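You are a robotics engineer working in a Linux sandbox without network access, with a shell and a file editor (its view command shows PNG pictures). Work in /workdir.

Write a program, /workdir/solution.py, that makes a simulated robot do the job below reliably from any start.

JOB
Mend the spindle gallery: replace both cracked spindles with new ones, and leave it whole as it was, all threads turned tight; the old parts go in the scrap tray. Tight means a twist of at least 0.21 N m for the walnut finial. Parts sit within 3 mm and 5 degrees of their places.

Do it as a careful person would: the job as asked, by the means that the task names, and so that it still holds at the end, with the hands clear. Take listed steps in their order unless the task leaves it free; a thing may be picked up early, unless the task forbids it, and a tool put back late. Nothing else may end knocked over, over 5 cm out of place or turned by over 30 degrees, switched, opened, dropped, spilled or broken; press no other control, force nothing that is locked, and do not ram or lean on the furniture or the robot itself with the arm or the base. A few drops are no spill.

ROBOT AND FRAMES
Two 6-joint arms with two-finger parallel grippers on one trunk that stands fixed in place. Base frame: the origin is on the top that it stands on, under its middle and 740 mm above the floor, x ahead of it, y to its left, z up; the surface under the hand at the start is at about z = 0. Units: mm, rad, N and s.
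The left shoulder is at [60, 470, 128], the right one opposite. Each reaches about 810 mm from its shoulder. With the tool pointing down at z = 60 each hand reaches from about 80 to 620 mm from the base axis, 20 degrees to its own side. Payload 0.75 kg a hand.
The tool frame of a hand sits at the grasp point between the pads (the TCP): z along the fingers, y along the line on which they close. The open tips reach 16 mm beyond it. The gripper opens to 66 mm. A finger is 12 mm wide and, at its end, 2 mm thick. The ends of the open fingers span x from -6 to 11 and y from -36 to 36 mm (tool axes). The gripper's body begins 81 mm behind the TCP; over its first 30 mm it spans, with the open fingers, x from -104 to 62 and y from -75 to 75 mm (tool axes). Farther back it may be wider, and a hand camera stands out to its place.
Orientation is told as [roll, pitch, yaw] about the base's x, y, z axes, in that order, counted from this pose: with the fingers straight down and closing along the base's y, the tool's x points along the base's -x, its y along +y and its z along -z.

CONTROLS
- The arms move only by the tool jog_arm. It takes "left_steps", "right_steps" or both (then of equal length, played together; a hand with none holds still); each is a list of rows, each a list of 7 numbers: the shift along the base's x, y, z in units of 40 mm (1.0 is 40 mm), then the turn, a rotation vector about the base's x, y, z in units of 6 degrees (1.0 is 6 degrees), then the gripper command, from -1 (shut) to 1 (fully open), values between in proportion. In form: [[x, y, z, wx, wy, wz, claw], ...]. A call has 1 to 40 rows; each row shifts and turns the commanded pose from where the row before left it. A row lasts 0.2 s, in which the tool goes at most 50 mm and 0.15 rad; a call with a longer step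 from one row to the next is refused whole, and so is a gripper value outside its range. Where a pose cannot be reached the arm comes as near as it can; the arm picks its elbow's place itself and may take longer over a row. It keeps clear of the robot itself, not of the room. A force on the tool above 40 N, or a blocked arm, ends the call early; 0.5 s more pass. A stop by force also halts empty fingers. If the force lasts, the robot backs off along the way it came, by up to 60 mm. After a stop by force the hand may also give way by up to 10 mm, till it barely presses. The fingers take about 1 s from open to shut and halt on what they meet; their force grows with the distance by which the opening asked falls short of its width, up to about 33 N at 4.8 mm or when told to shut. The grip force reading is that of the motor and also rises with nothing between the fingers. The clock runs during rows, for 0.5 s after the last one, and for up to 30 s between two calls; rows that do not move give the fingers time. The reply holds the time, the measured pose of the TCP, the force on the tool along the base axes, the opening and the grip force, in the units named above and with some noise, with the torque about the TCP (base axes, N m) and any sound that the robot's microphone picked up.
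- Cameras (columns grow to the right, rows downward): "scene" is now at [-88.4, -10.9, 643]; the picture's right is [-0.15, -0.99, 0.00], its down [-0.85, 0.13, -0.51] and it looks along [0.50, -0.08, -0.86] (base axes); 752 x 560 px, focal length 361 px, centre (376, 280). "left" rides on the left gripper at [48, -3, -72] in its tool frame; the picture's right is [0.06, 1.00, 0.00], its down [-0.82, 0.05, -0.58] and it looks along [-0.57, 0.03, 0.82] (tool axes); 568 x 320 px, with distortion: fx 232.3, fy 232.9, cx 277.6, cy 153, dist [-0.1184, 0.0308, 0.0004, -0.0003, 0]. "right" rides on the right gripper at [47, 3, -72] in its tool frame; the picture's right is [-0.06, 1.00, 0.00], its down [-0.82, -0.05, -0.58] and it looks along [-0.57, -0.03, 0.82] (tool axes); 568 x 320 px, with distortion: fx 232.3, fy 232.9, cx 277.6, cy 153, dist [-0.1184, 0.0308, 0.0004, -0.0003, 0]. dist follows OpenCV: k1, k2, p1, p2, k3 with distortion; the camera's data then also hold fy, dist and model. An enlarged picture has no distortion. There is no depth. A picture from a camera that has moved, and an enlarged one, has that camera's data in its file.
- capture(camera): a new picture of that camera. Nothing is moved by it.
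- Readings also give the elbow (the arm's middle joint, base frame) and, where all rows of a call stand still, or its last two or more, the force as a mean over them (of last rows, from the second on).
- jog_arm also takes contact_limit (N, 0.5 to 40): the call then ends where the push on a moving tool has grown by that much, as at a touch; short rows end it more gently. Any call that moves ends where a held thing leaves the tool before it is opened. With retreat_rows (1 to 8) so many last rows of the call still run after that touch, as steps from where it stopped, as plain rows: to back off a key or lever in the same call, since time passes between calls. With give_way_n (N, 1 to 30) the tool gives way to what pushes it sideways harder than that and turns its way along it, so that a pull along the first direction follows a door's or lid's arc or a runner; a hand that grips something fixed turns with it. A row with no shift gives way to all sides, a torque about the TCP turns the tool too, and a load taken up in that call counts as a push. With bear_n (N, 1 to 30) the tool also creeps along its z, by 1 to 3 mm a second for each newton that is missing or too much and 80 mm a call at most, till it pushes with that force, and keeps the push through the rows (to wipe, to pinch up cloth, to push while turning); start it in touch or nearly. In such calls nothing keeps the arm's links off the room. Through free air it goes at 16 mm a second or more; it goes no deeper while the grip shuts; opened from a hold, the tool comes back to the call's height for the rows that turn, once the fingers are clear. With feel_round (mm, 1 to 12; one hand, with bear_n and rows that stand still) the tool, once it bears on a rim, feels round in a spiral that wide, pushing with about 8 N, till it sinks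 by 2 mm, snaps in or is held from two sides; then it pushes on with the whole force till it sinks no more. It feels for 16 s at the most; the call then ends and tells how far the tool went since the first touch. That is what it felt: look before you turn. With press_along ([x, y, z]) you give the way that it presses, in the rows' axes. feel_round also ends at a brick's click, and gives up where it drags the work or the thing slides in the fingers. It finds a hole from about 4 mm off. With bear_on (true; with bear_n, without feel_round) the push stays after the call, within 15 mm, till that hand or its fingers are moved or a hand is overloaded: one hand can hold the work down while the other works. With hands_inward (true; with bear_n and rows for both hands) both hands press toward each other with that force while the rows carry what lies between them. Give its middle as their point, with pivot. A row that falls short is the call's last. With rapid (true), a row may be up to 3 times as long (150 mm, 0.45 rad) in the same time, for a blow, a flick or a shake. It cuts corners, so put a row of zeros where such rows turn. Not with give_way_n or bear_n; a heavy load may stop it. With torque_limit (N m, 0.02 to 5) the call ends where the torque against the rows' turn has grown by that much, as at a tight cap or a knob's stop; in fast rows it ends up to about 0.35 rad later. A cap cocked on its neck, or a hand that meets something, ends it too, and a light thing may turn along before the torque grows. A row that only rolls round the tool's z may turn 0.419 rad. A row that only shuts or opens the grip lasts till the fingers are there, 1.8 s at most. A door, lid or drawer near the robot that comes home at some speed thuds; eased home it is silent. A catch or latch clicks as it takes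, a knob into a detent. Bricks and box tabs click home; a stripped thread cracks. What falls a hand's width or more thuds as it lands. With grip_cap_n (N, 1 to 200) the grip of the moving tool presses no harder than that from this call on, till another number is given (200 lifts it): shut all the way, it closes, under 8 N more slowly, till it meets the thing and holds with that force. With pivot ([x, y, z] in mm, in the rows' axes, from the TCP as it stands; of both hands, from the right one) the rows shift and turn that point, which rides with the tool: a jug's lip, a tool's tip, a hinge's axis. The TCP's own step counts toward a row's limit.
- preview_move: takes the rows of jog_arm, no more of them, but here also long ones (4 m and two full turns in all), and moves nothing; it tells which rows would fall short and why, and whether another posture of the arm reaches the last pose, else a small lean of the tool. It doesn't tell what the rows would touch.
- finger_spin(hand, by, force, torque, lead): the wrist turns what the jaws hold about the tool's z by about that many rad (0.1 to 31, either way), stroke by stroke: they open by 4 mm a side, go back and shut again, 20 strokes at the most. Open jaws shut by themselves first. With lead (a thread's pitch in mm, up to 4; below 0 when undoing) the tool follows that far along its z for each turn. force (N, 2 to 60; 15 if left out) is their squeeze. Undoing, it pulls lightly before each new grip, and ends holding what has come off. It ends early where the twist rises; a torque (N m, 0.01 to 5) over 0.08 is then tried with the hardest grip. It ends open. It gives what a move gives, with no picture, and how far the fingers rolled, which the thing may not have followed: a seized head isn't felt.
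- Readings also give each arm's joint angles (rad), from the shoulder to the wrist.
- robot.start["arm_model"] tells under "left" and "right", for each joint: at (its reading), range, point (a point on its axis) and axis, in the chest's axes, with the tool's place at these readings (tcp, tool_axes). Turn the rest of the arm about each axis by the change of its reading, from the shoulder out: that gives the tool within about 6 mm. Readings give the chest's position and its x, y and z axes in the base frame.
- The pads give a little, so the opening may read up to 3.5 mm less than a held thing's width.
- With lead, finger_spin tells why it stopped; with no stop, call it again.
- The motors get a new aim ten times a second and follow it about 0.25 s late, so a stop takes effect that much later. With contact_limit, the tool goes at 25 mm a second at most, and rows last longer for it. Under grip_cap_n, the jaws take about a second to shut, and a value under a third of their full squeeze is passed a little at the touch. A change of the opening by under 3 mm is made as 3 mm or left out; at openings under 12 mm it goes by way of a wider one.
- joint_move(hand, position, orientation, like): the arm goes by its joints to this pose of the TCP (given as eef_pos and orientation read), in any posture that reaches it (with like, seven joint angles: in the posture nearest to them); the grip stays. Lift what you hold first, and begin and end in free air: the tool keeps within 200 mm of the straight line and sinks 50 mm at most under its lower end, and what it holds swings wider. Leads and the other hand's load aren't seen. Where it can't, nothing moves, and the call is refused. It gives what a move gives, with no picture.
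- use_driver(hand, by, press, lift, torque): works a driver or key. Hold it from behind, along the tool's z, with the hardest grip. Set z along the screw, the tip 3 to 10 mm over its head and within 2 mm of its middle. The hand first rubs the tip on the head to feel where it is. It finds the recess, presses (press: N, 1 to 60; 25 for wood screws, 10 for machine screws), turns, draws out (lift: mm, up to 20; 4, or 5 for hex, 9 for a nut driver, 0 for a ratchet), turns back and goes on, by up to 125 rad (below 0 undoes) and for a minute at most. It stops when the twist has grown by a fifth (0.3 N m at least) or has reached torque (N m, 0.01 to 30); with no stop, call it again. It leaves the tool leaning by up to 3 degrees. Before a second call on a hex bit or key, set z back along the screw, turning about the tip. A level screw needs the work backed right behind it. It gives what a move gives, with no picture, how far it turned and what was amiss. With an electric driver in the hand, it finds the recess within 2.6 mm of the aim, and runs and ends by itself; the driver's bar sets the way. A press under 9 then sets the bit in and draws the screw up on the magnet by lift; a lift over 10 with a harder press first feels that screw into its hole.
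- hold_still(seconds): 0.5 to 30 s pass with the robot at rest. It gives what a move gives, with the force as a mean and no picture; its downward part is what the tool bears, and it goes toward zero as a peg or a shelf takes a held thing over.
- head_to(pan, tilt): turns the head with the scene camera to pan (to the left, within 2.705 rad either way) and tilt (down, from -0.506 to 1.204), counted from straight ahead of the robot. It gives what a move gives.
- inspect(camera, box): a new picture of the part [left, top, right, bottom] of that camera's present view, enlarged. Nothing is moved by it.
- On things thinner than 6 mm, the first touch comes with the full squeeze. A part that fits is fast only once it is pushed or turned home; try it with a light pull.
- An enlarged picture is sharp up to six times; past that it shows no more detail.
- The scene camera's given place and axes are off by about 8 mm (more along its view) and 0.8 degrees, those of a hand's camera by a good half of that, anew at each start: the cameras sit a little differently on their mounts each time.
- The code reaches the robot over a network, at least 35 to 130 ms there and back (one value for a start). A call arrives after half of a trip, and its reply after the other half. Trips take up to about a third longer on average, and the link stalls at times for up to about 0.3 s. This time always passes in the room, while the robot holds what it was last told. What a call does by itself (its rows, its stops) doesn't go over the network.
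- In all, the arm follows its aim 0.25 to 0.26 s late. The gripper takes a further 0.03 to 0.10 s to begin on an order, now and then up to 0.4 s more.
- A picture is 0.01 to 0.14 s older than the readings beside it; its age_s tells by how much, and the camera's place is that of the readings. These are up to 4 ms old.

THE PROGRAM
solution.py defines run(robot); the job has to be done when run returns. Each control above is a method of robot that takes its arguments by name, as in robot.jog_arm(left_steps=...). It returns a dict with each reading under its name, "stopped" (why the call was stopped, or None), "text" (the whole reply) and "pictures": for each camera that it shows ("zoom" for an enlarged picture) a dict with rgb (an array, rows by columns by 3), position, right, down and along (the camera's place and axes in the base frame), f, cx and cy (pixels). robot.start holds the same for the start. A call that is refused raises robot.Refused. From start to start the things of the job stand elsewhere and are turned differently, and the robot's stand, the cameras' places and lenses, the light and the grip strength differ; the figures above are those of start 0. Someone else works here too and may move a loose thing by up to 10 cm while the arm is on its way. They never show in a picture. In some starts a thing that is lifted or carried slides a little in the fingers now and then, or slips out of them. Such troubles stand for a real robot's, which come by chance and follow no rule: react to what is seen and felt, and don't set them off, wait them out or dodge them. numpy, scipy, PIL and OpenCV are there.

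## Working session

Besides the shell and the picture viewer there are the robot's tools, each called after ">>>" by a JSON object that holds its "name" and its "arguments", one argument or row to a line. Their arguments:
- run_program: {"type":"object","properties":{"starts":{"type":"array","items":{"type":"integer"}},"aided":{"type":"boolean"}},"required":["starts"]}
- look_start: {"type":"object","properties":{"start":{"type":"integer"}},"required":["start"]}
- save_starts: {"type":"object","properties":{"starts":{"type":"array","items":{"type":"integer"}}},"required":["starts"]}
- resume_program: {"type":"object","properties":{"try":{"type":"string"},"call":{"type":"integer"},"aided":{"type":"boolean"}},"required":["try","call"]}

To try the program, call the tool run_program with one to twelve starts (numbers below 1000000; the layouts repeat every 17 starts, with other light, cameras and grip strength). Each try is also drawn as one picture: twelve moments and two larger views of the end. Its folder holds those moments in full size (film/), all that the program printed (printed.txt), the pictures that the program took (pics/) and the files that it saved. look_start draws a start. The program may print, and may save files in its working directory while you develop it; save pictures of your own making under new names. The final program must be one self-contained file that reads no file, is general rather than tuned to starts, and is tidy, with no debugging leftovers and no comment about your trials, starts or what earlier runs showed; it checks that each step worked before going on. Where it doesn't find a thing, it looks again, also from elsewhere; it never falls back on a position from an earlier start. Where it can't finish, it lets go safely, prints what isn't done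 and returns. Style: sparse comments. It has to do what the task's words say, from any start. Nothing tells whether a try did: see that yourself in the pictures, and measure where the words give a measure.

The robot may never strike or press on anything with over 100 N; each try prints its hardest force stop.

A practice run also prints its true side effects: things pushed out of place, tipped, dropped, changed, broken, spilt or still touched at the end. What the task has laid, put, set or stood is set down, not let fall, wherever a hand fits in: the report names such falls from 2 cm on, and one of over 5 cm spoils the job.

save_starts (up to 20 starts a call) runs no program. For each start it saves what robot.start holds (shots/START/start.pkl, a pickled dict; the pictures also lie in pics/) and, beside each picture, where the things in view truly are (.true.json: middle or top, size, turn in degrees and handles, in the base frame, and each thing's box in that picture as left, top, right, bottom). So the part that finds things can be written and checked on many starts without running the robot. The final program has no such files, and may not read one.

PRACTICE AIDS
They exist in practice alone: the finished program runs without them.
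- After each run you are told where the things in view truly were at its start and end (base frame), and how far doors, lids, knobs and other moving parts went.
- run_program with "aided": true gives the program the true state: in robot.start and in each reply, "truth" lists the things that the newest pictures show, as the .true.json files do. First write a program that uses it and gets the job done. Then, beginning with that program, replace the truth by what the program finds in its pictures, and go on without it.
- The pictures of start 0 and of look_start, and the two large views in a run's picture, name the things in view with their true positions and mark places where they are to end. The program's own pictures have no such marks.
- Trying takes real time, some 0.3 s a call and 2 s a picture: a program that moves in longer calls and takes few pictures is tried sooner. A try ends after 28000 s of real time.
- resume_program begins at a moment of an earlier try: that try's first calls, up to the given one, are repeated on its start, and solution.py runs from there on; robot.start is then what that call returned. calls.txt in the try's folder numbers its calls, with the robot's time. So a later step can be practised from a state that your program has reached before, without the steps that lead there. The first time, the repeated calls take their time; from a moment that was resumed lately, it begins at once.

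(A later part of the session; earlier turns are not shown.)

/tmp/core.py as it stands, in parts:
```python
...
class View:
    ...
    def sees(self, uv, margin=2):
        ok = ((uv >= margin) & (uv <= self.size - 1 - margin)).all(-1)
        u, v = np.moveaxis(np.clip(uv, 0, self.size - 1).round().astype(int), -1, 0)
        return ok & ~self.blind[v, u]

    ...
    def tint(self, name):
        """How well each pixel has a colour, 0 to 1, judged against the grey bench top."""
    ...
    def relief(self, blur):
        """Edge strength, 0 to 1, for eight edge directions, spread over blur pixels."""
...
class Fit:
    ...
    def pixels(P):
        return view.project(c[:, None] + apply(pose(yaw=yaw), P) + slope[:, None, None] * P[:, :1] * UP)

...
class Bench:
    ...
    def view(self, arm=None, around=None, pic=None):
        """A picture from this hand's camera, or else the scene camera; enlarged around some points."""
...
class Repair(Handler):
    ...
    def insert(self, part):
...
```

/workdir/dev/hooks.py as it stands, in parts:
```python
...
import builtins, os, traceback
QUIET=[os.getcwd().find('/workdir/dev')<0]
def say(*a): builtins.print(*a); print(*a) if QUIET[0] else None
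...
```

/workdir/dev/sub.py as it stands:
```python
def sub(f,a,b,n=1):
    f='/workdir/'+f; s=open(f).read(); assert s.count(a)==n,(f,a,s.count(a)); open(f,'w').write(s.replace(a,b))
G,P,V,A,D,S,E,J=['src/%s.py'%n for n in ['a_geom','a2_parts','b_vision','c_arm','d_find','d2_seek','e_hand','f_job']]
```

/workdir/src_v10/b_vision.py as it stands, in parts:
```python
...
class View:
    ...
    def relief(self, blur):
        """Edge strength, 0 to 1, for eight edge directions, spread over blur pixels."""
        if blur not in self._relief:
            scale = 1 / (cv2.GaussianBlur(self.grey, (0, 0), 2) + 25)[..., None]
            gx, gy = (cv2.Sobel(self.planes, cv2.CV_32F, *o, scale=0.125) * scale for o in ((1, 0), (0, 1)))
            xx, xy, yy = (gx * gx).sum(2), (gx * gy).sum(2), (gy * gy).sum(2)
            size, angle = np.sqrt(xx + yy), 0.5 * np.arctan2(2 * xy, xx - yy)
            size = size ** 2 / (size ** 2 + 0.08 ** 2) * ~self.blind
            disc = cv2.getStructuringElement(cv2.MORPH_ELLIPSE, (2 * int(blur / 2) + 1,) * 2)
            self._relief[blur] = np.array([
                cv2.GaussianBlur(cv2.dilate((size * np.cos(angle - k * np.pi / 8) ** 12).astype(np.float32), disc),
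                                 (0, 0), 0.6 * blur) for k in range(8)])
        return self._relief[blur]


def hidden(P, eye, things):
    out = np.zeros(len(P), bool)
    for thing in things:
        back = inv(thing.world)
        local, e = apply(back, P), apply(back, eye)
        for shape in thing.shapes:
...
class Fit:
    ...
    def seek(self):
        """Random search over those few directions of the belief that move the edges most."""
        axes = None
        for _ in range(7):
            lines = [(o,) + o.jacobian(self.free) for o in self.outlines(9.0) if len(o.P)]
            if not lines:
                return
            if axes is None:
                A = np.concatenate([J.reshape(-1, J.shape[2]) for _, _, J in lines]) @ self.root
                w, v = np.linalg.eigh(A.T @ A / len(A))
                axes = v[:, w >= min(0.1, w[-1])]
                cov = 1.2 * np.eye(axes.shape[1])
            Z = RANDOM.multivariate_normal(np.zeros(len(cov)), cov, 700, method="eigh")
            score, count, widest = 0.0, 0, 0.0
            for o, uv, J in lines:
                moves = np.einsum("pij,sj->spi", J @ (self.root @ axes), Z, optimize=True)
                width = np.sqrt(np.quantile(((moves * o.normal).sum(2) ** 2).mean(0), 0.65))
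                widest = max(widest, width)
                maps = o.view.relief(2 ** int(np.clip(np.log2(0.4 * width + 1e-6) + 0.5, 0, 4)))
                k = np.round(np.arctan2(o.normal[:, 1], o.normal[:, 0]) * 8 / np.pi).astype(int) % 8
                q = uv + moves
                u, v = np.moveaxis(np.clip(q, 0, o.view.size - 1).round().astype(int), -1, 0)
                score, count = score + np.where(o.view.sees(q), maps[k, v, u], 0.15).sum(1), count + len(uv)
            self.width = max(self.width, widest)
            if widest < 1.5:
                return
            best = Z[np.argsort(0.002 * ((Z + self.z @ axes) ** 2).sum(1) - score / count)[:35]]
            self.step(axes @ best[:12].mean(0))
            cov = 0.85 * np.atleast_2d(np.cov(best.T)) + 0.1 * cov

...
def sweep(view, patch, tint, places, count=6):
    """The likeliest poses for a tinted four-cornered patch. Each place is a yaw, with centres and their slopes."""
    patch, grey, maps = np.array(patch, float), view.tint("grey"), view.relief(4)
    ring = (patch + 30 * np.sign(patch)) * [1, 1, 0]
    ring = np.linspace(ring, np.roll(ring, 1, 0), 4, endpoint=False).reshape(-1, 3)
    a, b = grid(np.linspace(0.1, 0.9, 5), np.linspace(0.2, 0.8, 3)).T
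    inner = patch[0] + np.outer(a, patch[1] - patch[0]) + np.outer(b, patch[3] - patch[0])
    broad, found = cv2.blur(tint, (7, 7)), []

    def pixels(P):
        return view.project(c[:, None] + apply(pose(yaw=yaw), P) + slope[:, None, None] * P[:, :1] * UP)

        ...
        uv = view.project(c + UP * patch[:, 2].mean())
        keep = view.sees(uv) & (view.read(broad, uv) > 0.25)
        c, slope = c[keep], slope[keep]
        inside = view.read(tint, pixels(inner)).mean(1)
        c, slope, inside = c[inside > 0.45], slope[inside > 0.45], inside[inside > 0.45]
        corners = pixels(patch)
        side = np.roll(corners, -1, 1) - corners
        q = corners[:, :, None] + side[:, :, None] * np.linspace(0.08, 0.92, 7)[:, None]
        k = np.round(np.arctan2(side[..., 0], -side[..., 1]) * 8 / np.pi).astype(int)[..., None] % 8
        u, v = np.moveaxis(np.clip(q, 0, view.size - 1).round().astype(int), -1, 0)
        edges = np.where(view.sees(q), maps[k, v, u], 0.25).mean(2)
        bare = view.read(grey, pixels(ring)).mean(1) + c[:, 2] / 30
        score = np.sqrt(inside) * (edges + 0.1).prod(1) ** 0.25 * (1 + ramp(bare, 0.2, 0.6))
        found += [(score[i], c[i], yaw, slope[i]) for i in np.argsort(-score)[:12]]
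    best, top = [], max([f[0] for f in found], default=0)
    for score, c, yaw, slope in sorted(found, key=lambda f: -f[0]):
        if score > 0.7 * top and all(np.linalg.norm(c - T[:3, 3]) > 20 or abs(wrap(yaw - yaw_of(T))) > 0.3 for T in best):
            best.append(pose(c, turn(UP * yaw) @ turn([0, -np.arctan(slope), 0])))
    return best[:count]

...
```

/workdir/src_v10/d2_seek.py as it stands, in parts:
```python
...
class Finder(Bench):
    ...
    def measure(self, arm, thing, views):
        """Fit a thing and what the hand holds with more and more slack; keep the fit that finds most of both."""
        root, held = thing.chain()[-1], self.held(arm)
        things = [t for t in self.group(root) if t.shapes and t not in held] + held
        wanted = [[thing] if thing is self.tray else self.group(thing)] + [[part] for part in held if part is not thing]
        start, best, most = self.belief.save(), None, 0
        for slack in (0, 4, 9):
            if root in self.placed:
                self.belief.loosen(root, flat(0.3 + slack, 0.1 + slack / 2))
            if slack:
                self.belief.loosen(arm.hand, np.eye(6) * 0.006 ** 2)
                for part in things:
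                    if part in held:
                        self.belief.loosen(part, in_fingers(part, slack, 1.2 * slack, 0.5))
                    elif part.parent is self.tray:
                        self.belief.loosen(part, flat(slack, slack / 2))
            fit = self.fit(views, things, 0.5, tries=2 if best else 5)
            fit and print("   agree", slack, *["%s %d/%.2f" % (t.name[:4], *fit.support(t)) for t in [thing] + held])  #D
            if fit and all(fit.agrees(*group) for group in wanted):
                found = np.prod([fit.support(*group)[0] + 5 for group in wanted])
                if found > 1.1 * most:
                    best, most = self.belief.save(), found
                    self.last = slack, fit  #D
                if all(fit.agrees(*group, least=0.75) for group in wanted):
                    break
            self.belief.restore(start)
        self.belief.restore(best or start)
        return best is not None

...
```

>>> {"name": "run_program", "arguments": {
  "starts": [5001,5002,5003,5004,5005,5006,5007,5008,5009,5010,5011,5012]
}}

```text
start 5001: the program ran to its end; ended at 1063 s after 421 calls; force stops 0; side effects: none; picture: runs/070_start5001/film.png
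truly, at the start (base frame, mm): oak rail base middle [284.0, 63.0, 77.0], turned -62.0 degrees; oak spindle middle [226.0, 174.0, 78.0], turned -62.0 degrees; oak spindle middle [134.0, 346.0, 70.0], turned -82.0 degrees; oak spindle middle [265.0, 100.0, 78.0], turned -62.0 degrees; oak spindle middle [140.0, 296.0, 70.0], turned -82.0 degrees; oak spindle middle [323.0, -12.0, 78.0], turned -62.0 degrees; oak spindle middle [343.0, -49.0, 78.0], turned -62.0 degrees; oak handrail middle [284.0, 63.0, 135.0], turned -62.0 degrees; walnut finial middle [284.0, 63.0, 161.0], turned -62.0 degrees; cracked spindle middle [245.0, 137.0, 78.0], turned -62.0 degrees; cracked spindle middle [304.0, 26.0, 78.0], turned -62.0 degrees; scrap tray top [228.0, -263.0, 4.0], turned -112.0 degrees; spindle holder middle [206.0, 330.0, 11.0], turned -82.0 degrees; scrap tray middle [228.0, -263.0, 15.0], turned -112.0 degrees
truly, at the end (base frame, mm): oak rail base middle [275.0, 78.0, 77.0], turned -65.0 degrees; oak spindle middle [222.0, 192.0, 78.0], turned -65.0 degrees; oak spindle middle [292.0, 40.0, 78.0], turned 30.0 degrees; oak spindle middle [257.0, 116.0, 78.0], turned -65.0 degrees; oak spindle middle [239.0, 154.0, 78.0], turned -81.0 degrees; oak spindle middle [310.0, 1.0, 78.0], turned -65.0 degrees; oak spindle middle [328.0, -37.0, 78.0], turned -65.0 degrees; oak handrail middle [275.0, 77.0, 135.0], turned -65.0 degrees; walnut finial middle [275.0, 78.0, 161.0], turned -24.0 degrees; cracked spindle middle [222.0, -279.0, 13.0], turned -112.0 degrees; cracked spindle middle [234.0, -252.0, 13.0], turned -112.0 degrees; scrap tray top [228.0, -263.0, 4.0], turned -112.0 degrees; spindle holder middle [206.0, 330.0, 11.0], turned -82.0 degrees; walnut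 brace middle [271.0, 625.0, 18.0], turned -90.0 degrees; scrap tray middle [228.0, -263.0, 15.0], turned -112.0 degrees; walnut brace middle [233.0, 625.0, 18.0], turned -90.0 degrees

start 5002: the program ran to its end; ended at 1164 s after 523 calls; force stops 0; side effects: none; picture: runs/070_start5002/film.png
truly, at the start (base frame, mm): oak rail base middle [196.0, 45.0, 77.0], turned -78.0 degrees; oak spindle middle [170.0, 168.0, 78.0], turned -78.0 degrees; oak spindle middle [141.0, 349.0, 70.0], turned -82.0 degrees; oak spindle middle [187.0, 86.0, 78.0], turned -78.0 degrees; oak spindle middle [147.0, 299.0, 70.0], turned -82.0 degrees; oak spindle middle [214.0, -37.0, 78.0], turned -78.0 degrees; oak spindle middle [223.0, -78.0, 78.0], turned -78.0 degrees; oak handrail middle [196.0, 45.0, 135.0], turned -78.0 degrees; walnut finial middle [196.0, 45.0, 161.0], turned -78.0 degrees; cracked spindle middle [178.0, 127.0, 78.0], turned -78.0 degrees; cracked spindle middle [205.0, 4.0, 78.0], turned -78.0 degrees; scrap tray top [157.0, -280.0, 4.0], turned -128.0 degrees; spindle holder middle [212.0, 333.0, 11.0], turned -82.0 degrees; leaflet middle [451.0, 20.0, 133.0], turned -86.0 degrees; scrap tray middle [157.0, -280.0, 15.0], turned -128.0 degrees
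truly, at the end (base frame, mm): oak rail base middle [197.0, 48.0, 77.0], turned -78.0 degrees; oak spindle middle [171.0, 171.0, 78.0], turned -78.0 degrees; oak spindle middle [206.0, 7.0, 78.0], turned 76.0 degrees; oak spindle middle [188.0, 89.0, 78.0], turned -78.0 degrees; oak spindle middle [179.0, 130.0, 78.0], turned -86.0 degrees; oak spindle middle [214.0, -34.0, 78.0], turned -78.0 degrees; oak spindle middle [223.0, -75.0, 78.0], turned -78.0 degrees; oak handrail middle [197.0, 48.0, 135.0], turned -78.0 degrees; walnut finial middle [197.0, 48.0, 161.0], turned -69.0 degrees; cracked spindle middle [144.0, -294.0, 13.0], turned -128.0 degrees; cracked spindle middle [166.0, -265.0, 13.0], turned -127.0 degrees; scrap tray top [157.0, -280.0, 4.0], turned -128.0 degrees; walnut brace middle [321.0, 575.0, 18.0], turned -90.0 degrees; walnut brace middle [283.0, 575.0, 18.0], turned -90.0 degrees; walnut brace middle [245.0, 575.0, 18.0], turned -90.0 degrees; spindle holder middle [212.0, 333.0, 11.0], turned -82.0 degrees

start 5003: the program ran to its end; ended at 1044 s after 448 calls; force stops 0; side effects: none; picture: runs/070_start5003/film.png
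truly, at the start (base frame, mm): oak rail base middle [353.0, 62.0, 77.0], turned -54.0 degrees; oak spindle middle [278.0, 164.0, 78.0], turned -54.0 degrees; oak spindle middle [276.0, 348.0, 70.0], turned -94.0 degrees; oak spindle middle [328.0, 96.0, 78.0], turned -54.0 degrees; oak spindle middle [273.0, 298.0, 70.0], turned -94.0 degrees; oak spindle middle [403.0, -5.0, 78.0], turned -54.0 degrees; oak spindle middle [428.0, -39.0, 78.0], turned -54.0 degrees; oak handrail middle [353.0, 62.0, 135.0], turned -54.0 degrees; walnut finial middle [353.0, 62.0, 161.0], turned -54.0 degrees; cracked spindle middle [303.0, 130.0, 78.0], turned -54.0 degrees; cracked spindle middle [378.0, 28.0, 78.0], turned -54.0 degrees; scrap tray top [218.0, -298.0, 4.0], turned -106.0 degrees; spindle holder middle [343.0, 318.0, 11.0], turned -94.0 degrees; scrap tray middle [218.0, -298.0, 15.0], turned -106.0 degrees; leaflet middle [614.0, 58.0, 133.0], turned -89.0 degrees
truly, at the end (base frame, mm): oak rail base middle [359.0, 70.0, 77.0], turned -57.0 degrees; oak spindle middle [292.0, 176.0, 78.0], turned -57.0 degrees; oak spindle middle [382.0, 35.0, 78.0], turned -162.0 degrees; oak spindle middle [337.0, 106.0, 78.0], turned -57.0 degrees; oak spindle middle [314.0, 141.0, 78.0], turned -170.0 degrees; oak spindle middle [404.0, 0.0, 78.0], turned -58.0 degrees; oak spindle middle [427.0, -36.0, 78.0], turned -58.0 degrees; oak handrail middle [359.0, 70.0, 135.0], turned -58.0 degrees; walnut finial middle [359.0, 70.0, 161.0], turned 94.0 degrees; cracked spindle middle [222.0, -286.0, 13.0], turned -106.0 degrees; cracked spindle middle [210.0, -319.0, 13.0], turned -106.0 degrees; scrap tray top [218.0, -298.0, 4.0], turned -106.0 degrees; spindle holder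 middle [343.0, 318.0, 11.0], turned -94.0 degrees; walnut brace middle [295.0, 575.0, 18.0], turned -90.0 degrees; walnut brace middle [333.0, 575.0, 18.0], turned -90.0 degrees; walnut brace middle [257.0, 575.0, 18.0], turned -90.0 degrees

start 5004: the program ran to its end; ended at 1070 s after 449 calls; force stops 0; side effects: none; picture: runs/070_start5004/film.png
truly, at the start (base frame, mm): oak rail base middle [241.0, -19.0, 77.0], turned -57.0 degrees; oak spindle middle [172.0, 87.0, 78.0], turned -57.0 degrees; oak spindle middle [164.0, 265.0, 70.0], turned -67.0 degrees; oak spindle middle [218.0, 16.0, 78.0], turned -57.0 degrees; oak spindle middle [184.0, 219.0, 70.0], turned -67.0 degrees; oak spindle middle [287.0, -89.0, 78.0], turned -57.0 degrees; oak spindle middle [311.0, -124.0, 78.0], turned -57.0 degrees; oak handrail middle [241.0, -19.0, 135.0], turned -57.0 degrees; walnut finial middle [241.0, -19.0, 161.0], turned -57.0 degrees; cracked spindle middle [195.0, 51.0, 78.0], turned -57.0 degrees; cracked spindle middle [264.0, -54.0, 78.0], turned -57.0 degrees; scrap tray top [215.0, -306.0, 4.0], turned -79.0 degrees; spindle holder middle [237.0, 270.0, 11.0], turned -67.0 degrees; leaflet middle [575.0, 121.0, 133.0], turned -102.0 degrees; scrap tray middle [215.0, -306.0, 15.0], turned -79.0 degrees
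truly, at the end (base frame, mm): oak rail base middle [240.0, -21.0, 77.0], turned -57.0 degrees; oak spindle middle [171.0, 84.0, 78.0], turned -57.0 degrees; oak spindle middle [263.0, -56.0, 78.0], turned -70.0 degrees; oak spindle middle [217.0, 14.0, 78.0], turned -57.0 degrees; oak spindle middle [194.0, 49.0, 78.0], turned -81.0 degrees; oak spindle middle [286.0, -91.0, 78.0], turned -57.0 degrees; oak spindle middle [309.0, -126.0, 78.0], turned -57.0 degrees; oak handrail middle [240.0, -21.0, 135.0], turned -57.0 degrees; walnut finial middle [240.0, -21.0, 161.0], turned -74.0 degrees; cracked spindle middle [221.0, -340.0, 13.0], turned -79.0 degrees; cracked spindle middle [213.0, -293.0, 13.0], turned -79.0 degrees; scrap tray top [215.0, -306.0, 4.0], turned -79.0 degrees; walnut brace middle [333.0, 575.0, 18.0], turned -90.0 degrees; walnut brace middle [295.0, 575.0, 18.0], turned -90.0 degrees; walnut brace middle [371.0, 575.0, 18.0], turned -90.0 degrees; walnut brace middle [257.0, 575.0, 18.0], turned -90.0 degrees

start 5005: the program ran to its end; ended at 1227 s after 503 calls; force stops 0; side effects: none; picture: runs/070_start5005/film.png
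truly, at the start (base frame, mm): oak rail base middle [375.0, 41.0, 77.0], turned -120.0 degrees; oak spindle middle [437.0, 151.0, 78.0], turned -120.0 degrees; oak spindle middle [197.0, 309.0, 70.0], turned -54.0 degrees; oak spindle middle [396.0, 78.0, 78.0], turned -120.0 degrees; oak spindle middle [227.0, 269.0, 70.0], turned -54.0 degrees; oak spindle middle [333.0, -32.0, 78.0], turned -120.0 degrees; oak spindle middle [313.0, -68.0, 78.0], turned -120.0 degrees; oak handrail middle [375.0, 41.0, 135.0], turned -120.0 degrees; walnut finial middle [375.0, 41.0, 161.0], turned -120.0 degrees; cracked spindle middle [416.0, 114.0, 78.0], turned -120.0 degrees; cracked spindle middle [354.0, 5.0, 78.0], turned -120.0 degrees; scrap tray top [291.0, -245.0, 4.0], turned 53.0 degrees; spindle holder middle [268.0, 330.0, 11.0], turned -54.0 degrees; scrap tray middle [291.0, -245.0, 15.0], turned 53.0 degrees; leaflet middle [617.0, 8.0, 133.0], turned -87.0 degrees
truly, at the end (base frame, mm): oak rail base middle [370.0, 45.0, 77.0], turned -120.0 degrees; oak spindle middle [434.0, 154.0, 78.0], turned -120.0 degrees; oak spindle middle [413.0, 118.0, 78.0], turned -84.0 degrees; oak spindle middle [392.0, 82.0, 78.0], turned -120.0 degrees; oak spindle middle [349.0, 9.0, 78.0], turned -88.0 degrees; oak spindle middle [328.0, -27.0, 78.0], turned -120.0 degrees; oak spindle middle [307.0, -64.0, 78.0], turned -120.0 degrees; oak handrail middle [370.0, 45.0, 135.0], turned -120.0 degrees; walnut finial middle [370.0, 45.0, 161.0], turned -179.0 degrees; cracked spindle middle [309.0, -221.0, 13.0], turned 53.0 degrees; cracked spindle middle [282.0, -258.0, 13.0], turned 53.0 degrees; scrap tray top [291.0, -245.0, 4.0], turned 53.0 degrees; spindle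 holder middle [267.0, 330.0, 11.0], turned -54.0 degrees; walnut brace middle [333.0, 575.0, 18.0], turned -90.0 degrees; walnut brace middle [295.0, 575.0, 18.0], turned -90.0 degrees; walnut brace middle [371.0, 575.0, 18.0], turned -90.0 degrees

start 5006: the program ran to its end; ended at 1042 s after 516 calls; force stops 0; side effects: none; picture: runs/070_start5006/film.png
truly, at the start (base frame, mm): oak rail base middle [305.0, 18.0, 77.0], turned -107.0 degrees; oak spindle middle [343.0, 138.0, 78.0], turned -107.0 degrees; oak spindle middle [337.0, 361.0, 70.0], turned -122.0 degrees; oak spindle middle [318.0, 58.0, 78.0], turned -107.0 degrees; oak spindle middle [311.0, 318.0, 70.0], turned -122.0 degrees; oak spindle middle [280.0, -62.0, 78.0], turned -107.0 degrees; oak spindle middle [268.0, -102.0, 78.0], turned -107.0 degrees; oak handrail middle [305.0, 18.0, 135.0], turned -107.0 degrees; walnut finial middle [305.0, 18.0, 161.0], turned -107.0 degrees; cracked spindle middle [330.0, 98.0, 78.0], turned -107.0 degrees; cracked spindle middle [293.0, -22.0, 78.0], turned -107.0 degrees; scrap tray top [317.0, -309.0, 4.0], turned -116.0 degrees; scrap tray middle [317.0, -309.0, 15.0], turned -116.0 degrees; spindle holder middle [382.0, 303.0, 11.0], turned -122.0 degrees; leaflet middle [626.0, -54.0, 133.0], turned -89.0 degrees
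truly, at the end (base frame, mm): oak rail base middle [304.0, 37.0, 77.0], turned -112.0 degrees; oak spindle middle [351.0, 154.0, 78.0], turned -112.0 degrees; oak spindle middle [288.0, -2.0, 78.0], turned 178.0 degrees; oak spindle middle [320.0, 76.0, 78.0], turned -112.0 degrees; oak spindle middle [335.0, 115.0, 78.0], turned -161.0 degrees; oak spindle middle [272.0, -41.0, 78.0], turned -112.0 degrees; oak spindle middle [257.0, -80.0, 78.0], turned -112.0 degrees; oak handrail middle [304.0, 37.0, 135.0], turned -112.0 degrees; walnut finial middle [304.0, 37.0, 161.0], turned 23.0 degrees; cracked spindle middle [330.0, -283.0, 13.0], turned 64.0 degrees; cracked spindle middle [310.0, -323.0, 13.0], turned 64.0 degrees; scrap tray top [317.0, -309.0, 4.0], turned -116.0 degrees; walnut brace middle [333.0, 575.0, 18.0], turned -90.0 degrees; walnut brace middle [295.0, 575.0, 18.0], turned -90.0 degrees; walnut brace middle [371.0, 575.0, 18.0], turned -90.0 degrees; scrap tray middle [317.0, -309.0, 15.0], turned -116.0 degrees

start 5007: the program ran to its end; ended at 1052 s after 492 calls; force stops 0; side effects: none; picture: runs/070_start5007/film.png
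truly, at the start (base frame, mm): oak rail base middle [322.0, -38.0, 77.0], turned -50.0 degrees; oak spindle middle [241.0, 59.0, 78.0], turned -50.0 degrees; oak spindle middle [242.0, 259.0, 70.0], turned -107.0 degrees; oak spindle middle [295.0, -5.0, 78.0], turned -50.0 degrees; oak spindle middle [227.0, 212.0, 70.0], turned -107.0 degrees; oak spindle middle [376.0, -102.0, 78.0], turned -50.0 degrees; oak spindle middle [402.0, -135.0, 78.0], turned -50.0 degrees; oak handrail middle [322.0, -38.0, 135.0], turned -50.0 degrees; walnut finial middle [322.0, -38.0, 161.0], turned -50.0 degrees; cracked spindle middle [268.0, 27.0, 78.0], turned -50.0 degrees; cracked spindle middle [349.0, -70.0, 78.0], turned -50.0 degrees; scrap tray top [218.0, -316.0, 4.0], turned -123.0 degrees; spindle holder middle [300.0, 215.0, 11.0], turned -107.0 degrees; scrap tray middle [218.0, -316.0, 15.0], turned -123.0 degrees; leaflet middle [612.0, -28.0, 133.0], turned -95.0 degrees
truly, at the end (base frame, mm): oak rail base middle [314.0, -53.0, 77.0], turned -52.0 degrees; oak spindle middle [235.0, 46.0, 78.0], turned -52.0 degrees; oak spindle middle [339.0, -86.0, 78.0], turned -66.0 degrees; oak spindle middle [288.0, -20.0, 78.0], turned -52.0 degrees; oak spindle middle [262.0, 13.0, 78.0], turned -112.0 degrees; oak spindle middle [366.0, -119.0, 78.0], turned -52.0 degrees; oak spindle middle [392.0, -152.0, 78.0], turned -52.0 degrees; oak handrail middle [314.0, -53.0, 135.0], turned -52.0 degrees; walnut finial middle [314.0, -53.0, 161.0], turned 104.0 degrees; cracked spindle middle [233.0, -293.0, 13.0], turned -123.0 degrees; cracked spindle middle [212.0, -328.0, 13.0], turned 57.0 degrees; scrap tray top [218.0, -316.0, 4.0], turned -123.0 degrees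; walnut brace middle [333.0, 475.0, 18.0], turned -90.0 degrees; walnut brace middle [295.0, 475.0, 18.0], turned -90.0 degrees; walnut brace middle [371.0, 475.0, 18.0], turned -90.0 degrees; walnut brace middle [257.0, 475.0, 18.0], turned -90.0 degrees

start 5008: the program ran to its end; ended at 1124 s after 457 calls; force stops 0; side effects: none; picture: runs/070_start5008/film.png
truly, at the start (base frame, mm): oak rail base middle [278.0, -21.0, 77.0], turned -111.0 degrees; oak spindle middle [322.0, 97.0, 78.0], turned -111.0 degrees; oak spindle middle [130.0, 240.0, 70.0], turned -76.0 degrees; oak spindle middle [293.0, 18.0, 78.0], turned -111.0 degrees; oak spindle middle [142.0, 191.0, 70.0], turned -76.0 degrees; oak spindle middle [249.0, -100.0, 78.0], turned -111.0 degrees; oak spindle middle [234.0, -139.0, 78.0], turned -111.0 degrees; oak handrail middle [278.0, -21.0, 135.0], turned -111.0 degrees; walnut finial middle [278.0, -21.0, 161.0], turned -111.0 degrees; cracked spindle middle [308.0, 57.0, 78.0], turned -111.0 degrees; cracked spindle middle [264.0, -61.0, 78.0], turned -111.0 degrees; scrap tray top [194.0, -283.0, 4.0], turned -106.0 degrees; leaflet middle [502.0, 106.0, 133.0], turned -93.0 degrees; scrap tray middle [194.0, -283.0, 15.0], turned -106.0 degrees; spindle holder middle [203.0, 233.0, 11.0], turned -76.0 degrees
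truly, at the end (base frame, mm): oak rail base middle [268.0, -37.0, 77.0], turned -114.0 degrees; oak spindle middle [319.0, 78.0, 78.0], turned -114.0 degrees; oak spindle middle [302.0, 40.0, 78.0], turned -79.0 degrees; oak spindle middle [285.0, 2.0, 78.0], turned -114.0 degrees; oak spindle middle [251.0, -75.0, 78.0], turned -100.0 degrees; oak spindle middle [234.0, -114.0, 78.0], turned -114.0 degrees; oak spindle middle [218.0, -152.0, 78.0], turned -114.0 degrees; oak handrail middle [268.0, -37.0, 135.0], turned -114.0 degrees; walnut finial middle [268.0, -37.0, 161.0], turned -171.0 degrees; cracked spindle middle [198.0, -272.0, 13.0], turned 74.0 degrees; cracked spindle middle [189.0, -299.0, 13.0], turned 74.0 degrees; scrap tray top [194.0, -283.0, 4.0], turned -106.0 degrees; walnut brace middle [295.0, 575.0, 18.0], turned -90.0 degrees; walnut brace middle [333.0, 575.0, 18.0], turned -90.0 degrees; walnut brace middle [257.0, 575.0, 18.0], turned -90.0 degrees; walnut brace middle [371.0, 575.0, 18.0], turned -90.0 degrees

start 5009: the program ran to its end; ended at 1173 s after 494 calls; force stops 0; side effects: none; picture: runs/070_start5009/film.png
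truly, at the start (base frame, mm): oak rail base middle [193.0, -35.0, 77.0], turned -110.0 degrees; oak spindle middle [237.0, 83.0, 78.0], turned -110.0 degrees; oak spindle middle [215.0, 290.0, 70.0], turned -54.0 degrees; oak spindle middle [208.0, 4.0, 78.0], turned -110.0 degrees; oak spindle middle [244.0, 249.0, 70.0], turned -54.0 degrees; oak spindle middle [164.0, -114.0, 78.0], turned -110.0 degrees; oak spindle middle [149.0, -153.0, 78.0], turned -110.0 degrees; oak handrail middle [193.0, -35.0, 135.0], turned -110.0 degrees; walnut finial middle [193.0, -35.0, 161.0], turned -110.0 degrees; cracked spindle middle [222.0, 44.0, 78.0], turned -110.0 degrees; cracked spindle middle [178.0, -74.0, 78.0], turned -110.0 degrees; scrap tray top [283.0, -315.0, 4.0], turned -57.0 degrees; scrap tray middle [283.0, -315.0, 15.0], turned -57.0 degrees; leaflet middle [550.0, 91.0, 133.0], turned -99.0 degrees; spindle holder middle [285.0, 310.0, 11.0], turned -54.0 degrees
truly, at the end (base frame, mm): oak rail base middle [186.0, -46.0, 77.0], turned -111.0 degrees; oak spindle middle [231.0, 71.0, 78.0], turned -111.0 degrees; oak spindle middle [170.0, -85.0, 78.0], turned -119.0 degrees; oak spindle middle [201.0, -7.0, 78.0], turned -111.0 degrees; oak spindle middle [216.0, 32.0, 78.0], turned -75.0 degrees; oak spindle middle [155.0, -124.0, 78.0], turned -111.0 degrees; oak spindle middle [140.0, -164.0, 78.0], turned -111.0 degrees; oak handrail middle [185.0, -46.0, 135.0], turned -111.0 degrees; walnut finial middle [186.0, -46.0, 161.0], turned 30.0 degrees; cracked spindle middle [296.0, -334.0, 13.0], turned 123.0 degrees; cracked spindle middle [272.0, -297.0, 13.0], turned -57.0 degrees; scrap tray top [283.0, -315.0, 4.0], turned -57.0 degrees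; walnut brace middle [321.0, 575.0, 18.0], turned -90.0 degrees; scrap tray middle [283.0, -315.0, 15.0], turned -57.0 degrees; spindle holder middle [285.0, 310.0, 11.0], turned -54.0 degrees; walnut brace middle [283.0, 575.0, 18.0], turned -90.0 degrees
TROUBLE 335 pick_up Trouble('the finial is not where it was')

start 5010: the program ran to its end; ended at 1066 s after 503 calls; force stops 0; side effects: none; picture: runs/070_start5010/film.png
truly, at the start (base frame, mm): oak rail base middle [352.0, 71.0, 77.0], turned -135.0 degrees; oak spindle middle [441.0, 160.0, 78.0], turned -135.0 degrees; oak spindle middle [186.0, 379.0, 70.0], turned -123.0 degrees; oak spindle middle [381.0, 101.0, 78.0], turned -135.0 degrees; oak spindle middle [159.0, 337.0, 70.0], turned -123.0 degrees; oak spindle middle [292.0, 12.0, 78.0], turned -135.0 degrees; oak spindle middle [263.0, -18.0, 78.0], turned -135.0 degrees; oak handrail middle [352.0, 71.0, 135.0], turned -135.0 degrees; walnut finial middle [352.0, 71.0, 161.0], turned -135.0 degrees; cracked spindle middle [411.0, 130.0, 78.0], turned -135.0 degrees; cracked spindle middle [322.0, 41.0, 78.0], turned -135.0 degrees; scrap tray top [155.0, -196.0, 4.0], turned -59.0 degrees; spindle holder middle [230.0, 320.0, 11.0], turned -123.0 degrees; walnut brace middle [333.0, 575.0, 18.0], turned -90.0 degrees; walnut brace middle [295.0, 575.0, 18.0], turned -90.0 degrees; walnut brace middle [371.0, 575.0, 18.0], turned -90.0 degrees
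truly, at the end (base frame, mm): oak rail base middle [341.0, 81.0, 77.0], turned -137.0 degrees; oak spindle middle [433.0, 166.0, 78.0], turned -138.0 degrees; oak spindle middle [310.0, 52.0, 78.0], turned -138.0 degrees; oak spindle middle [372.0, 109.0, 78.0], turned -137.0 degrees; oak spindle middle [402.0, 138.0, 78.0], turned -168.0 degrees; oak spindle middle [279.0, 23.0, 78.0], turned -137.0 degrees; oak spindle middle [249.0, -5.0, 78.0], turned -136.0 degrees; oak handrail middle [341.0, 81.0, 135.0], turned -137.0 degrees; walnut finial middle [341.0, 81.0, 161.0], turned 54.0 degrees; cracked spindle middle [168.0, -216.0, 13.0], turned 122.0 degrees; cracked spindle middle [150.0, -191.0, 13.0], turned 122.0 degrees; scrap tray top [155.0, -196.0, 4.0], turned -59.0 degrees; walnut brace middle [333.0, 575.0, 18.0], turned -90.0 degrees; walnut brace middle [295.0, 575.0, 18.0], turned -90.0 degrees; walnut brace middle [371.0, 575.0, 18.0], turned -90.0 degrees; walnut brace middle [257.0, 575.0, 18.0], turned -90.0 degrees

start 5011: the program did not end by itself; ended at 533 s after 239 calls; force stops 0; side effects: gallery spindle is still touched; picture: runs/070_start5011/film.png
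truly, at the start (base frame, mm): oak rail base middle [236.0, 65.0, 77.0], turned -162.0 degrees; oak spindle middle [356.0, 103.0, 78.0], turned -162.0 degrees; oak spindle middle [319.0, 358.0, 70.0], turned -107.0 degrees; oak spindle middle [276.0, 77.0, 78.0], turned -162.0 degrees; oak spindle middle [305.0, 310.0, 70.0], turned -107.0 degrees; oak spindle middle [116.0, 26.0, 78.0], turned -162.0 degrees; oak handrail middle [236.0, 65.0, 135.0], turned -162.0 degrees; walnut finial middle [236.0, 65.0, 161.0], turned -162.0 degrees; cracked spindle middle [316.0, 90.0, 78.0], turned -162.0 degrees; scrap tray top [268.0, -332.0, 4.0], turned -72.0 degrees; spindle holder middle [378.0, 314.0, 11.0], turned -107.0 degrees; scrap tray middle [268.0, -332.0, 15.0], turned -72.0 degrees; leaflet middle [536.0, 1.0, 133.0], turned -98.0 degrees
truly, at the end (base frame, mm): oak rail base middle [238.0, 67.0, 77.0], turned -163.0 degrees; oak spindle middle [359.0, 104.0, 78.0], turned -163.0 degrees; oak spindle middle [198.0, 55.0, 92.0], turned 157.0 degrees; oak spindle middle [278.0, 79.0, 78.0], turned -163.0 degrees; oak spindle middle [304.0, 310.0, 70.0], turned -106.0 degrees; oak spindle middle [158.0, 42.0, 78.0], turned -163.0 degrees; oak spindle middle [118.0, 30.0, 78.0], turned -163.0 degrees; oak handrail middle [150.0, 221.0, 9.0], turned 60.0 degrees; walnut finial middle [228.0, 200.0, 17.0], turned -36.0 degrees; cracked spindle middle [264.0, -322.0, 13.0], turned 109.0 degrees; cracked spindle middle [275.0, -354.0, 13.0], turned 109.0 degrees; scrap tray top [266.0, -329.0, 4.0], turned -72.0 degrees; scrap tray middle [266.0, -329.0, 15.0], turned -72.0 degrees; leaflet middle [536.0, 1.0, 133.0], turned -98.0 degrees; spindle holder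 middle [378.0, 314.0, 11.0], turned -106.0 degrees

start 5012: the program ran to its end; ended at 1207 s after 488 calls; force stops 0; side effects: none; picture: runs/070_start5012/film.png
truly, at the start (base frame, mm): oak rail base middle [185.0, 26.0, 77.0], turned -61.0 degrees; oak spindle middle [124.0, 136.0, 78.0], turned -61.0 degrees; oak spindle middle [229.0, 367.0, 70.0], turned -119.0 degrees; oak spindle middle [165.0, 63.0, 78.0], turned -61.0 degrees; oak spindle middle [205.0, 324.0, 70.0], turned -119.0 degrees; oak spindle middle [226.0, -47.0, 78.0], turned -61.0 degrees; oak spindle middle [247.0, -84.0, 78.0], turned -61.0 degrees; oak handrail middle [185.0, 26.0, 135.0], turned -61.0 degrees; walnut finial middle [185.0, 26.0, 161.0], turned -61.0 degrees; cracked spindle middle [144.0, 100.0, 78.0], turned -61.0 degrees; cracked spindle middle [206.0, -10.0, 78.0], turned -61.0 degrees; scrap tray top [303.0, -334.0, 4.0], turned -98.0 degrees; spindle holder middle [277.0, 312.0, 11.0], turned -119.0 degrees; leaflet middle [560.0, -12.0, 133.0], turned -79.0 degrees; scrap tray middle [303.0, -334.0, 15.0], turned -98.0 degrees
truly, at the end (base frame, mm): oak rail base middle [171.0, 49.0, 77.0], turned -58.0 degrees; oak spindle middle [105.0, 156.0, 78.0], turned -59.0 degrees; oak spindle middle [127.0, 121.0, 78.0], turned 77.0 degrees; oak spindle middle [149.0, 85.0, 78.0], turned -59.0 degrees; oak spindle middle [193.0, 13.0, 78.0], turned -130.0 degrees; oak spindle middle [215.0, -23.0, 78.0], turned -58.0 degrees; oak spindle middle [237.0, -58.0, 78.0], turned -59.0 degrees; oak handrail middle [171.0, 49.0, 135.0], turned -58.0 degrees; walnut finial middle [171.0, 49.0, 161.0], turned 158.0 degrees; cracked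 spindle middle [301.0, -348.0, 13.0], turned -98.0 degrees; cracked spindle middle [308.0, -306.0, 13.0], turned -98.0 degrees; scrap tray top [303.0, -334.0, 4.0], turned -98.0 degrees; scrap tray middle [303.0, -334.0, 15.0], turned -98.0 degrees; spindle holder middle [277.0, 312.0, 11.0], turned -119.0 degrees; walnut brace middle [333.0, 575.0, 18.0], turned -90.0 degrees; walnut brace middle [295.0, 575.0, 18.0], turned -90.0 degrees
```

```bash
cd /workdir; d=runs/070_start5011; cat $d/printed.txt | tail -20; tail -25 $d/log.txt | cut -c1-170; tail -8 $d/calls.txt; ls -lt --time-style=full-iso $d | head -12; ls -ltr --time-style=full-iso $d | head -4; dmesg 2>/dev/null | tail -5; free -m
```

```text
   agree 0 spin 87/0.80
  fit 64 ['left '] holder 148/0.98 spindle 194/0.90 z 0.5
   agree 0 spin 123/0.90
   miss [0.91 0.12 0.41] [ 0.51  0.41 -0.48]
STEP insert 225
CHECKPOINT 225_insert call 225
  fit 65 ['left ', 'scenez'] gallery 230/0.81 spindle 221/0.84 z 1.3
   agree 0 gall 230/0.81 spin 80/0.86
  fit 66 ['left ', 'left z', 'scenez'] gallery 398/0.71 spindle 476/0.68 z 2.6
   agree 0 gall 398/0.71 spin 121/0.45
  fit 67 ['left ', 'left z', 'scenez'] gallery 377/0.67 spindle 533/0.77 z 2.8
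  fit 68 ['left ', 'left z', 'scenez'] gallery 390/0.70 spindle 497/0.70 z 2.2
  fit 69 ['left ', 'left z', 'scenez'] gallery 397/0.71 spindle 542/0.78 z 3.0
  fit 70 ['left ', 'left z', 'scenez'] gallery 375/0.67 spindle 492/0.69 z 1.7
  fit 71 ['left ', 'left z', 'scenez'] gallery 367/0.65 spindle 491/0.69 z 1.9
   agree 4 gall 397/0.71 spin 191/0.68
  fit 72 ['left ', 'left z', 'scenez'] gallery 370/0.66 spindle 496/0.70 z 2.3
  fit 73 ['left ', 'left z', 'scenez'] gallery 400/0.72 spindle 541/0.78 z 3.0
   agree 9 gall 400/0.72 spin 191/0.68
  fit 74 ['left ', 'left z', 'scenez'] gallery 420/0.77 spindle 457/0.74 z 1.8
   agree 0 gall 420/0.77 spin 159/0.57
  fit 75 ['left ', 'left z', 'scenez'] gallery 407/0.73 spindle 491/0.79 z 1.0
  fit 76 ['left ', 'left z', 'scenez'] gallery 370/0.66 spindle 477/0.77 z 2.0
   agree 4 gall 407/0.73 spin 186/0.66
  fit 77 ['left ', 'left z', 'scenez'] gallery 379/0.67 spindle 470/0.75 z 2.1
232 515.6 s capture
233 515.7 s inspect
234 528.3 s jog_arm
235 530.3 s jog_arm
236 532.3 s jog_arm
237 532.4 s inspect
238 532.5 s capture
239 532.5 s inspect
total 69856
drwxr-xr-x 2 agent agent    4096 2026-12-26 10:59:44.329013030 +0000 film
drwxr-xr-x 2 agent agent    4096 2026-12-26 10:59:27.689012328 +0000 pics
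-rw-r--r-- 1 agent agent  110804 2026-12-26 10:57:24.385007128 +0000 fit077_2.jpg
-rw-r--r-- 1 agent agent   93794 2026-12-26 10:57:24.260467904 +0000 fit077_1.jpg
-rw-r--r-- 1 agent agent   84658 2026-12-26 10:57:24.166678177 +0000 fit077_0.jpg
-rw-r--r-- 1 agent agent   10637 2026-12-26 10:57:24.069007114 +0000 log.txt
-rw-r--r-- 1 agent agent  111006 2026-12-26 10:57:17.009006817 +0000 fit076_2.jpg
-rw-r--r-- 1 agent agent   93813 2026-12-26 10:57:16.797006808 +0000 fit076_1.jpg
-rw-r--r-- 1 agent agent   84487 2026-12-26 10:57:16.599382744 +0000 fit076_0.jpg
-rw-r--r-- 1 agent agent  111035 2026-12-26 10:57:09.411121263 +0000 fit075_2.jpg
-rw-r--r-- 1 agent agent   93917 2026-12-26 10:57:09.251717129 +0000 fit075_1.jpg
total 69856
-rw-r--r-- 1 agent agent 1325197 1970-01-01 00:00:00.000000000 +0000 film.png
-rw-r--r-- 1 agent agent    4636 1970-01-01 00:00:00.000000000 +0000 calls.txt
-rw-r--r-- 1 agent agent  121730 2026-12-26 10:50:14.346640036 +0000 solution.py
               total        used        free      shared  buff/cache   available
Mem:            3984         383        3172          13         675        3601
Swap:              0           0           0
```

```bash
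cd /workdir && cat > /tmp/e4.py <<'EOF'
import sys; sys.path.insert(0,'/workdir/dev')
from sub import *
sub(V,'"""Edge strength, 0 to 1, for eight edge directions, spread over blur pixels."""','"""Edge strength, 0 to 255, for eight edge directions, spread over blur pixels."""')
sub(V,"size = size ** 2 / (size ** 2 + 0.08 ** 2) * ~self.blind","size = 255 * size ** 2 / (size ** 2 + 0.08 ** 2) * ~self.blind")
sub(V,'''                cv2.GaussianBlur(cv2.dilate((size * np.cos(angle - k * np.pi / 8) ** 12).astype(np.float32), disc),
                                 (0, 0), 0.6 * blur) for k in range(8)])
        return self._relief[blur]
''','''                cv2.GaussianBlur(cv2.dilate((size * np.cos(angle - k * np.pi / 8) ** 12).astype(np.float32), disc),
                                 (0, 0), 0.6 * blur).round().astype(np.uint8) for k in range(8)])
        return self._relief[blur]

    def edge_at(self, uv, normal, blur, unseen):
        """The strength, 0 to 1, of edges with these normals at these pixels."""
        k = np.round(np.arctan2(normal[..., 1], normal[..., 0]) * 8 / np.pi).astype(int) % 8
        u, v = np.moveaxis(np.clip(uv, 0, self.size - 1).round().astype(int), -1, 0)
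        return np.where(self.sees(uv), self.relief(blur)[k, v, u] / 255, unseen)
''')
sub(V,'''                maps = o.view.relief(2 ** int(np.clip(np.log2(0.4 * width + 1e-6) + 0.5, 0, 4)))
                k = np.round(np.arctan2(o.normal[:, 1], o.normal[:, 0]) * 8 / np.pi).astype(int) % 8
                q = uv + moves
                u, v = np.moveaxis(np.clip(q, 0, o.view.size - 1).round().astype(int), -1, 0)
                score, count = score + np.where(o.view.sees(q), maps[k, v, u], 0.15).sum(1), count + len(uv)
''','''                blur = 2 ** int(np.clip(np.log2(0.4 * width + 1e-6) + 0.5, 0, 4))
                score, count = score + o.view.edge_at(uv + moves, o.normal, blur, 0.15).sum(1), count + len(uv)
''')
sub(V,'''    patch, grey, maps = np.array(patch, float), view.tint("grey"), view.relief(4)
''','''    patch, grey = np.array(patch, float), view.tint("grey")
''')
sub(V,'''        k = np.round(np.arctan2(side[..., 0], -side[..., 1]) * 8 / np.pi).astype(int)[..., None] % 8
        u, v = np.moveaxis(np.clip(q, 0, view.size - 1).round().astype(int), -1, 0)
        edges = np.where(view.sees(q), maps[k, v, u], 0.25).mean(2)
''','''        edges = view.edge_at(q, side[:, :, None, ::-1] * [-1, 1], 4, 0.25).mean(2)
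''')
sub(S,'''                    self.last = slack, fit  #D
''','''                    self.last = None if QUIET[0] else (slack, fit)  #D
''')
EOF
python3 /tmp/e4.py; cd dev; python3 t13.py; python3 - <<'EOF'
import cv2,numpy as np
rows=[]
for n in (66,69,75):
    ims=[cv2.imread('/workdir/runs/070_start5011/fit%03d_%d.jpg'%(n,k)) for k in (1,2)]
    ims=[cv2.resize(i,None,fx=480/i.shape[0],fy=480/i.shape[0]) for i in ims]
    rows.append(np.hstack(ims))
cv2.imwrite('/tmp/a.png',np.vstack(rows))
EOF
```

```text
import (96, 96)
loaded (158, 158) [array([568, 320]), array([568, 319]), array([752, 560])]
True 6.828319072723389
after (200, 200) [[1, 4, 2, 16, 8], [1, 8, 4, 2, 16], [1, 8, 4, 16, 2]]
```

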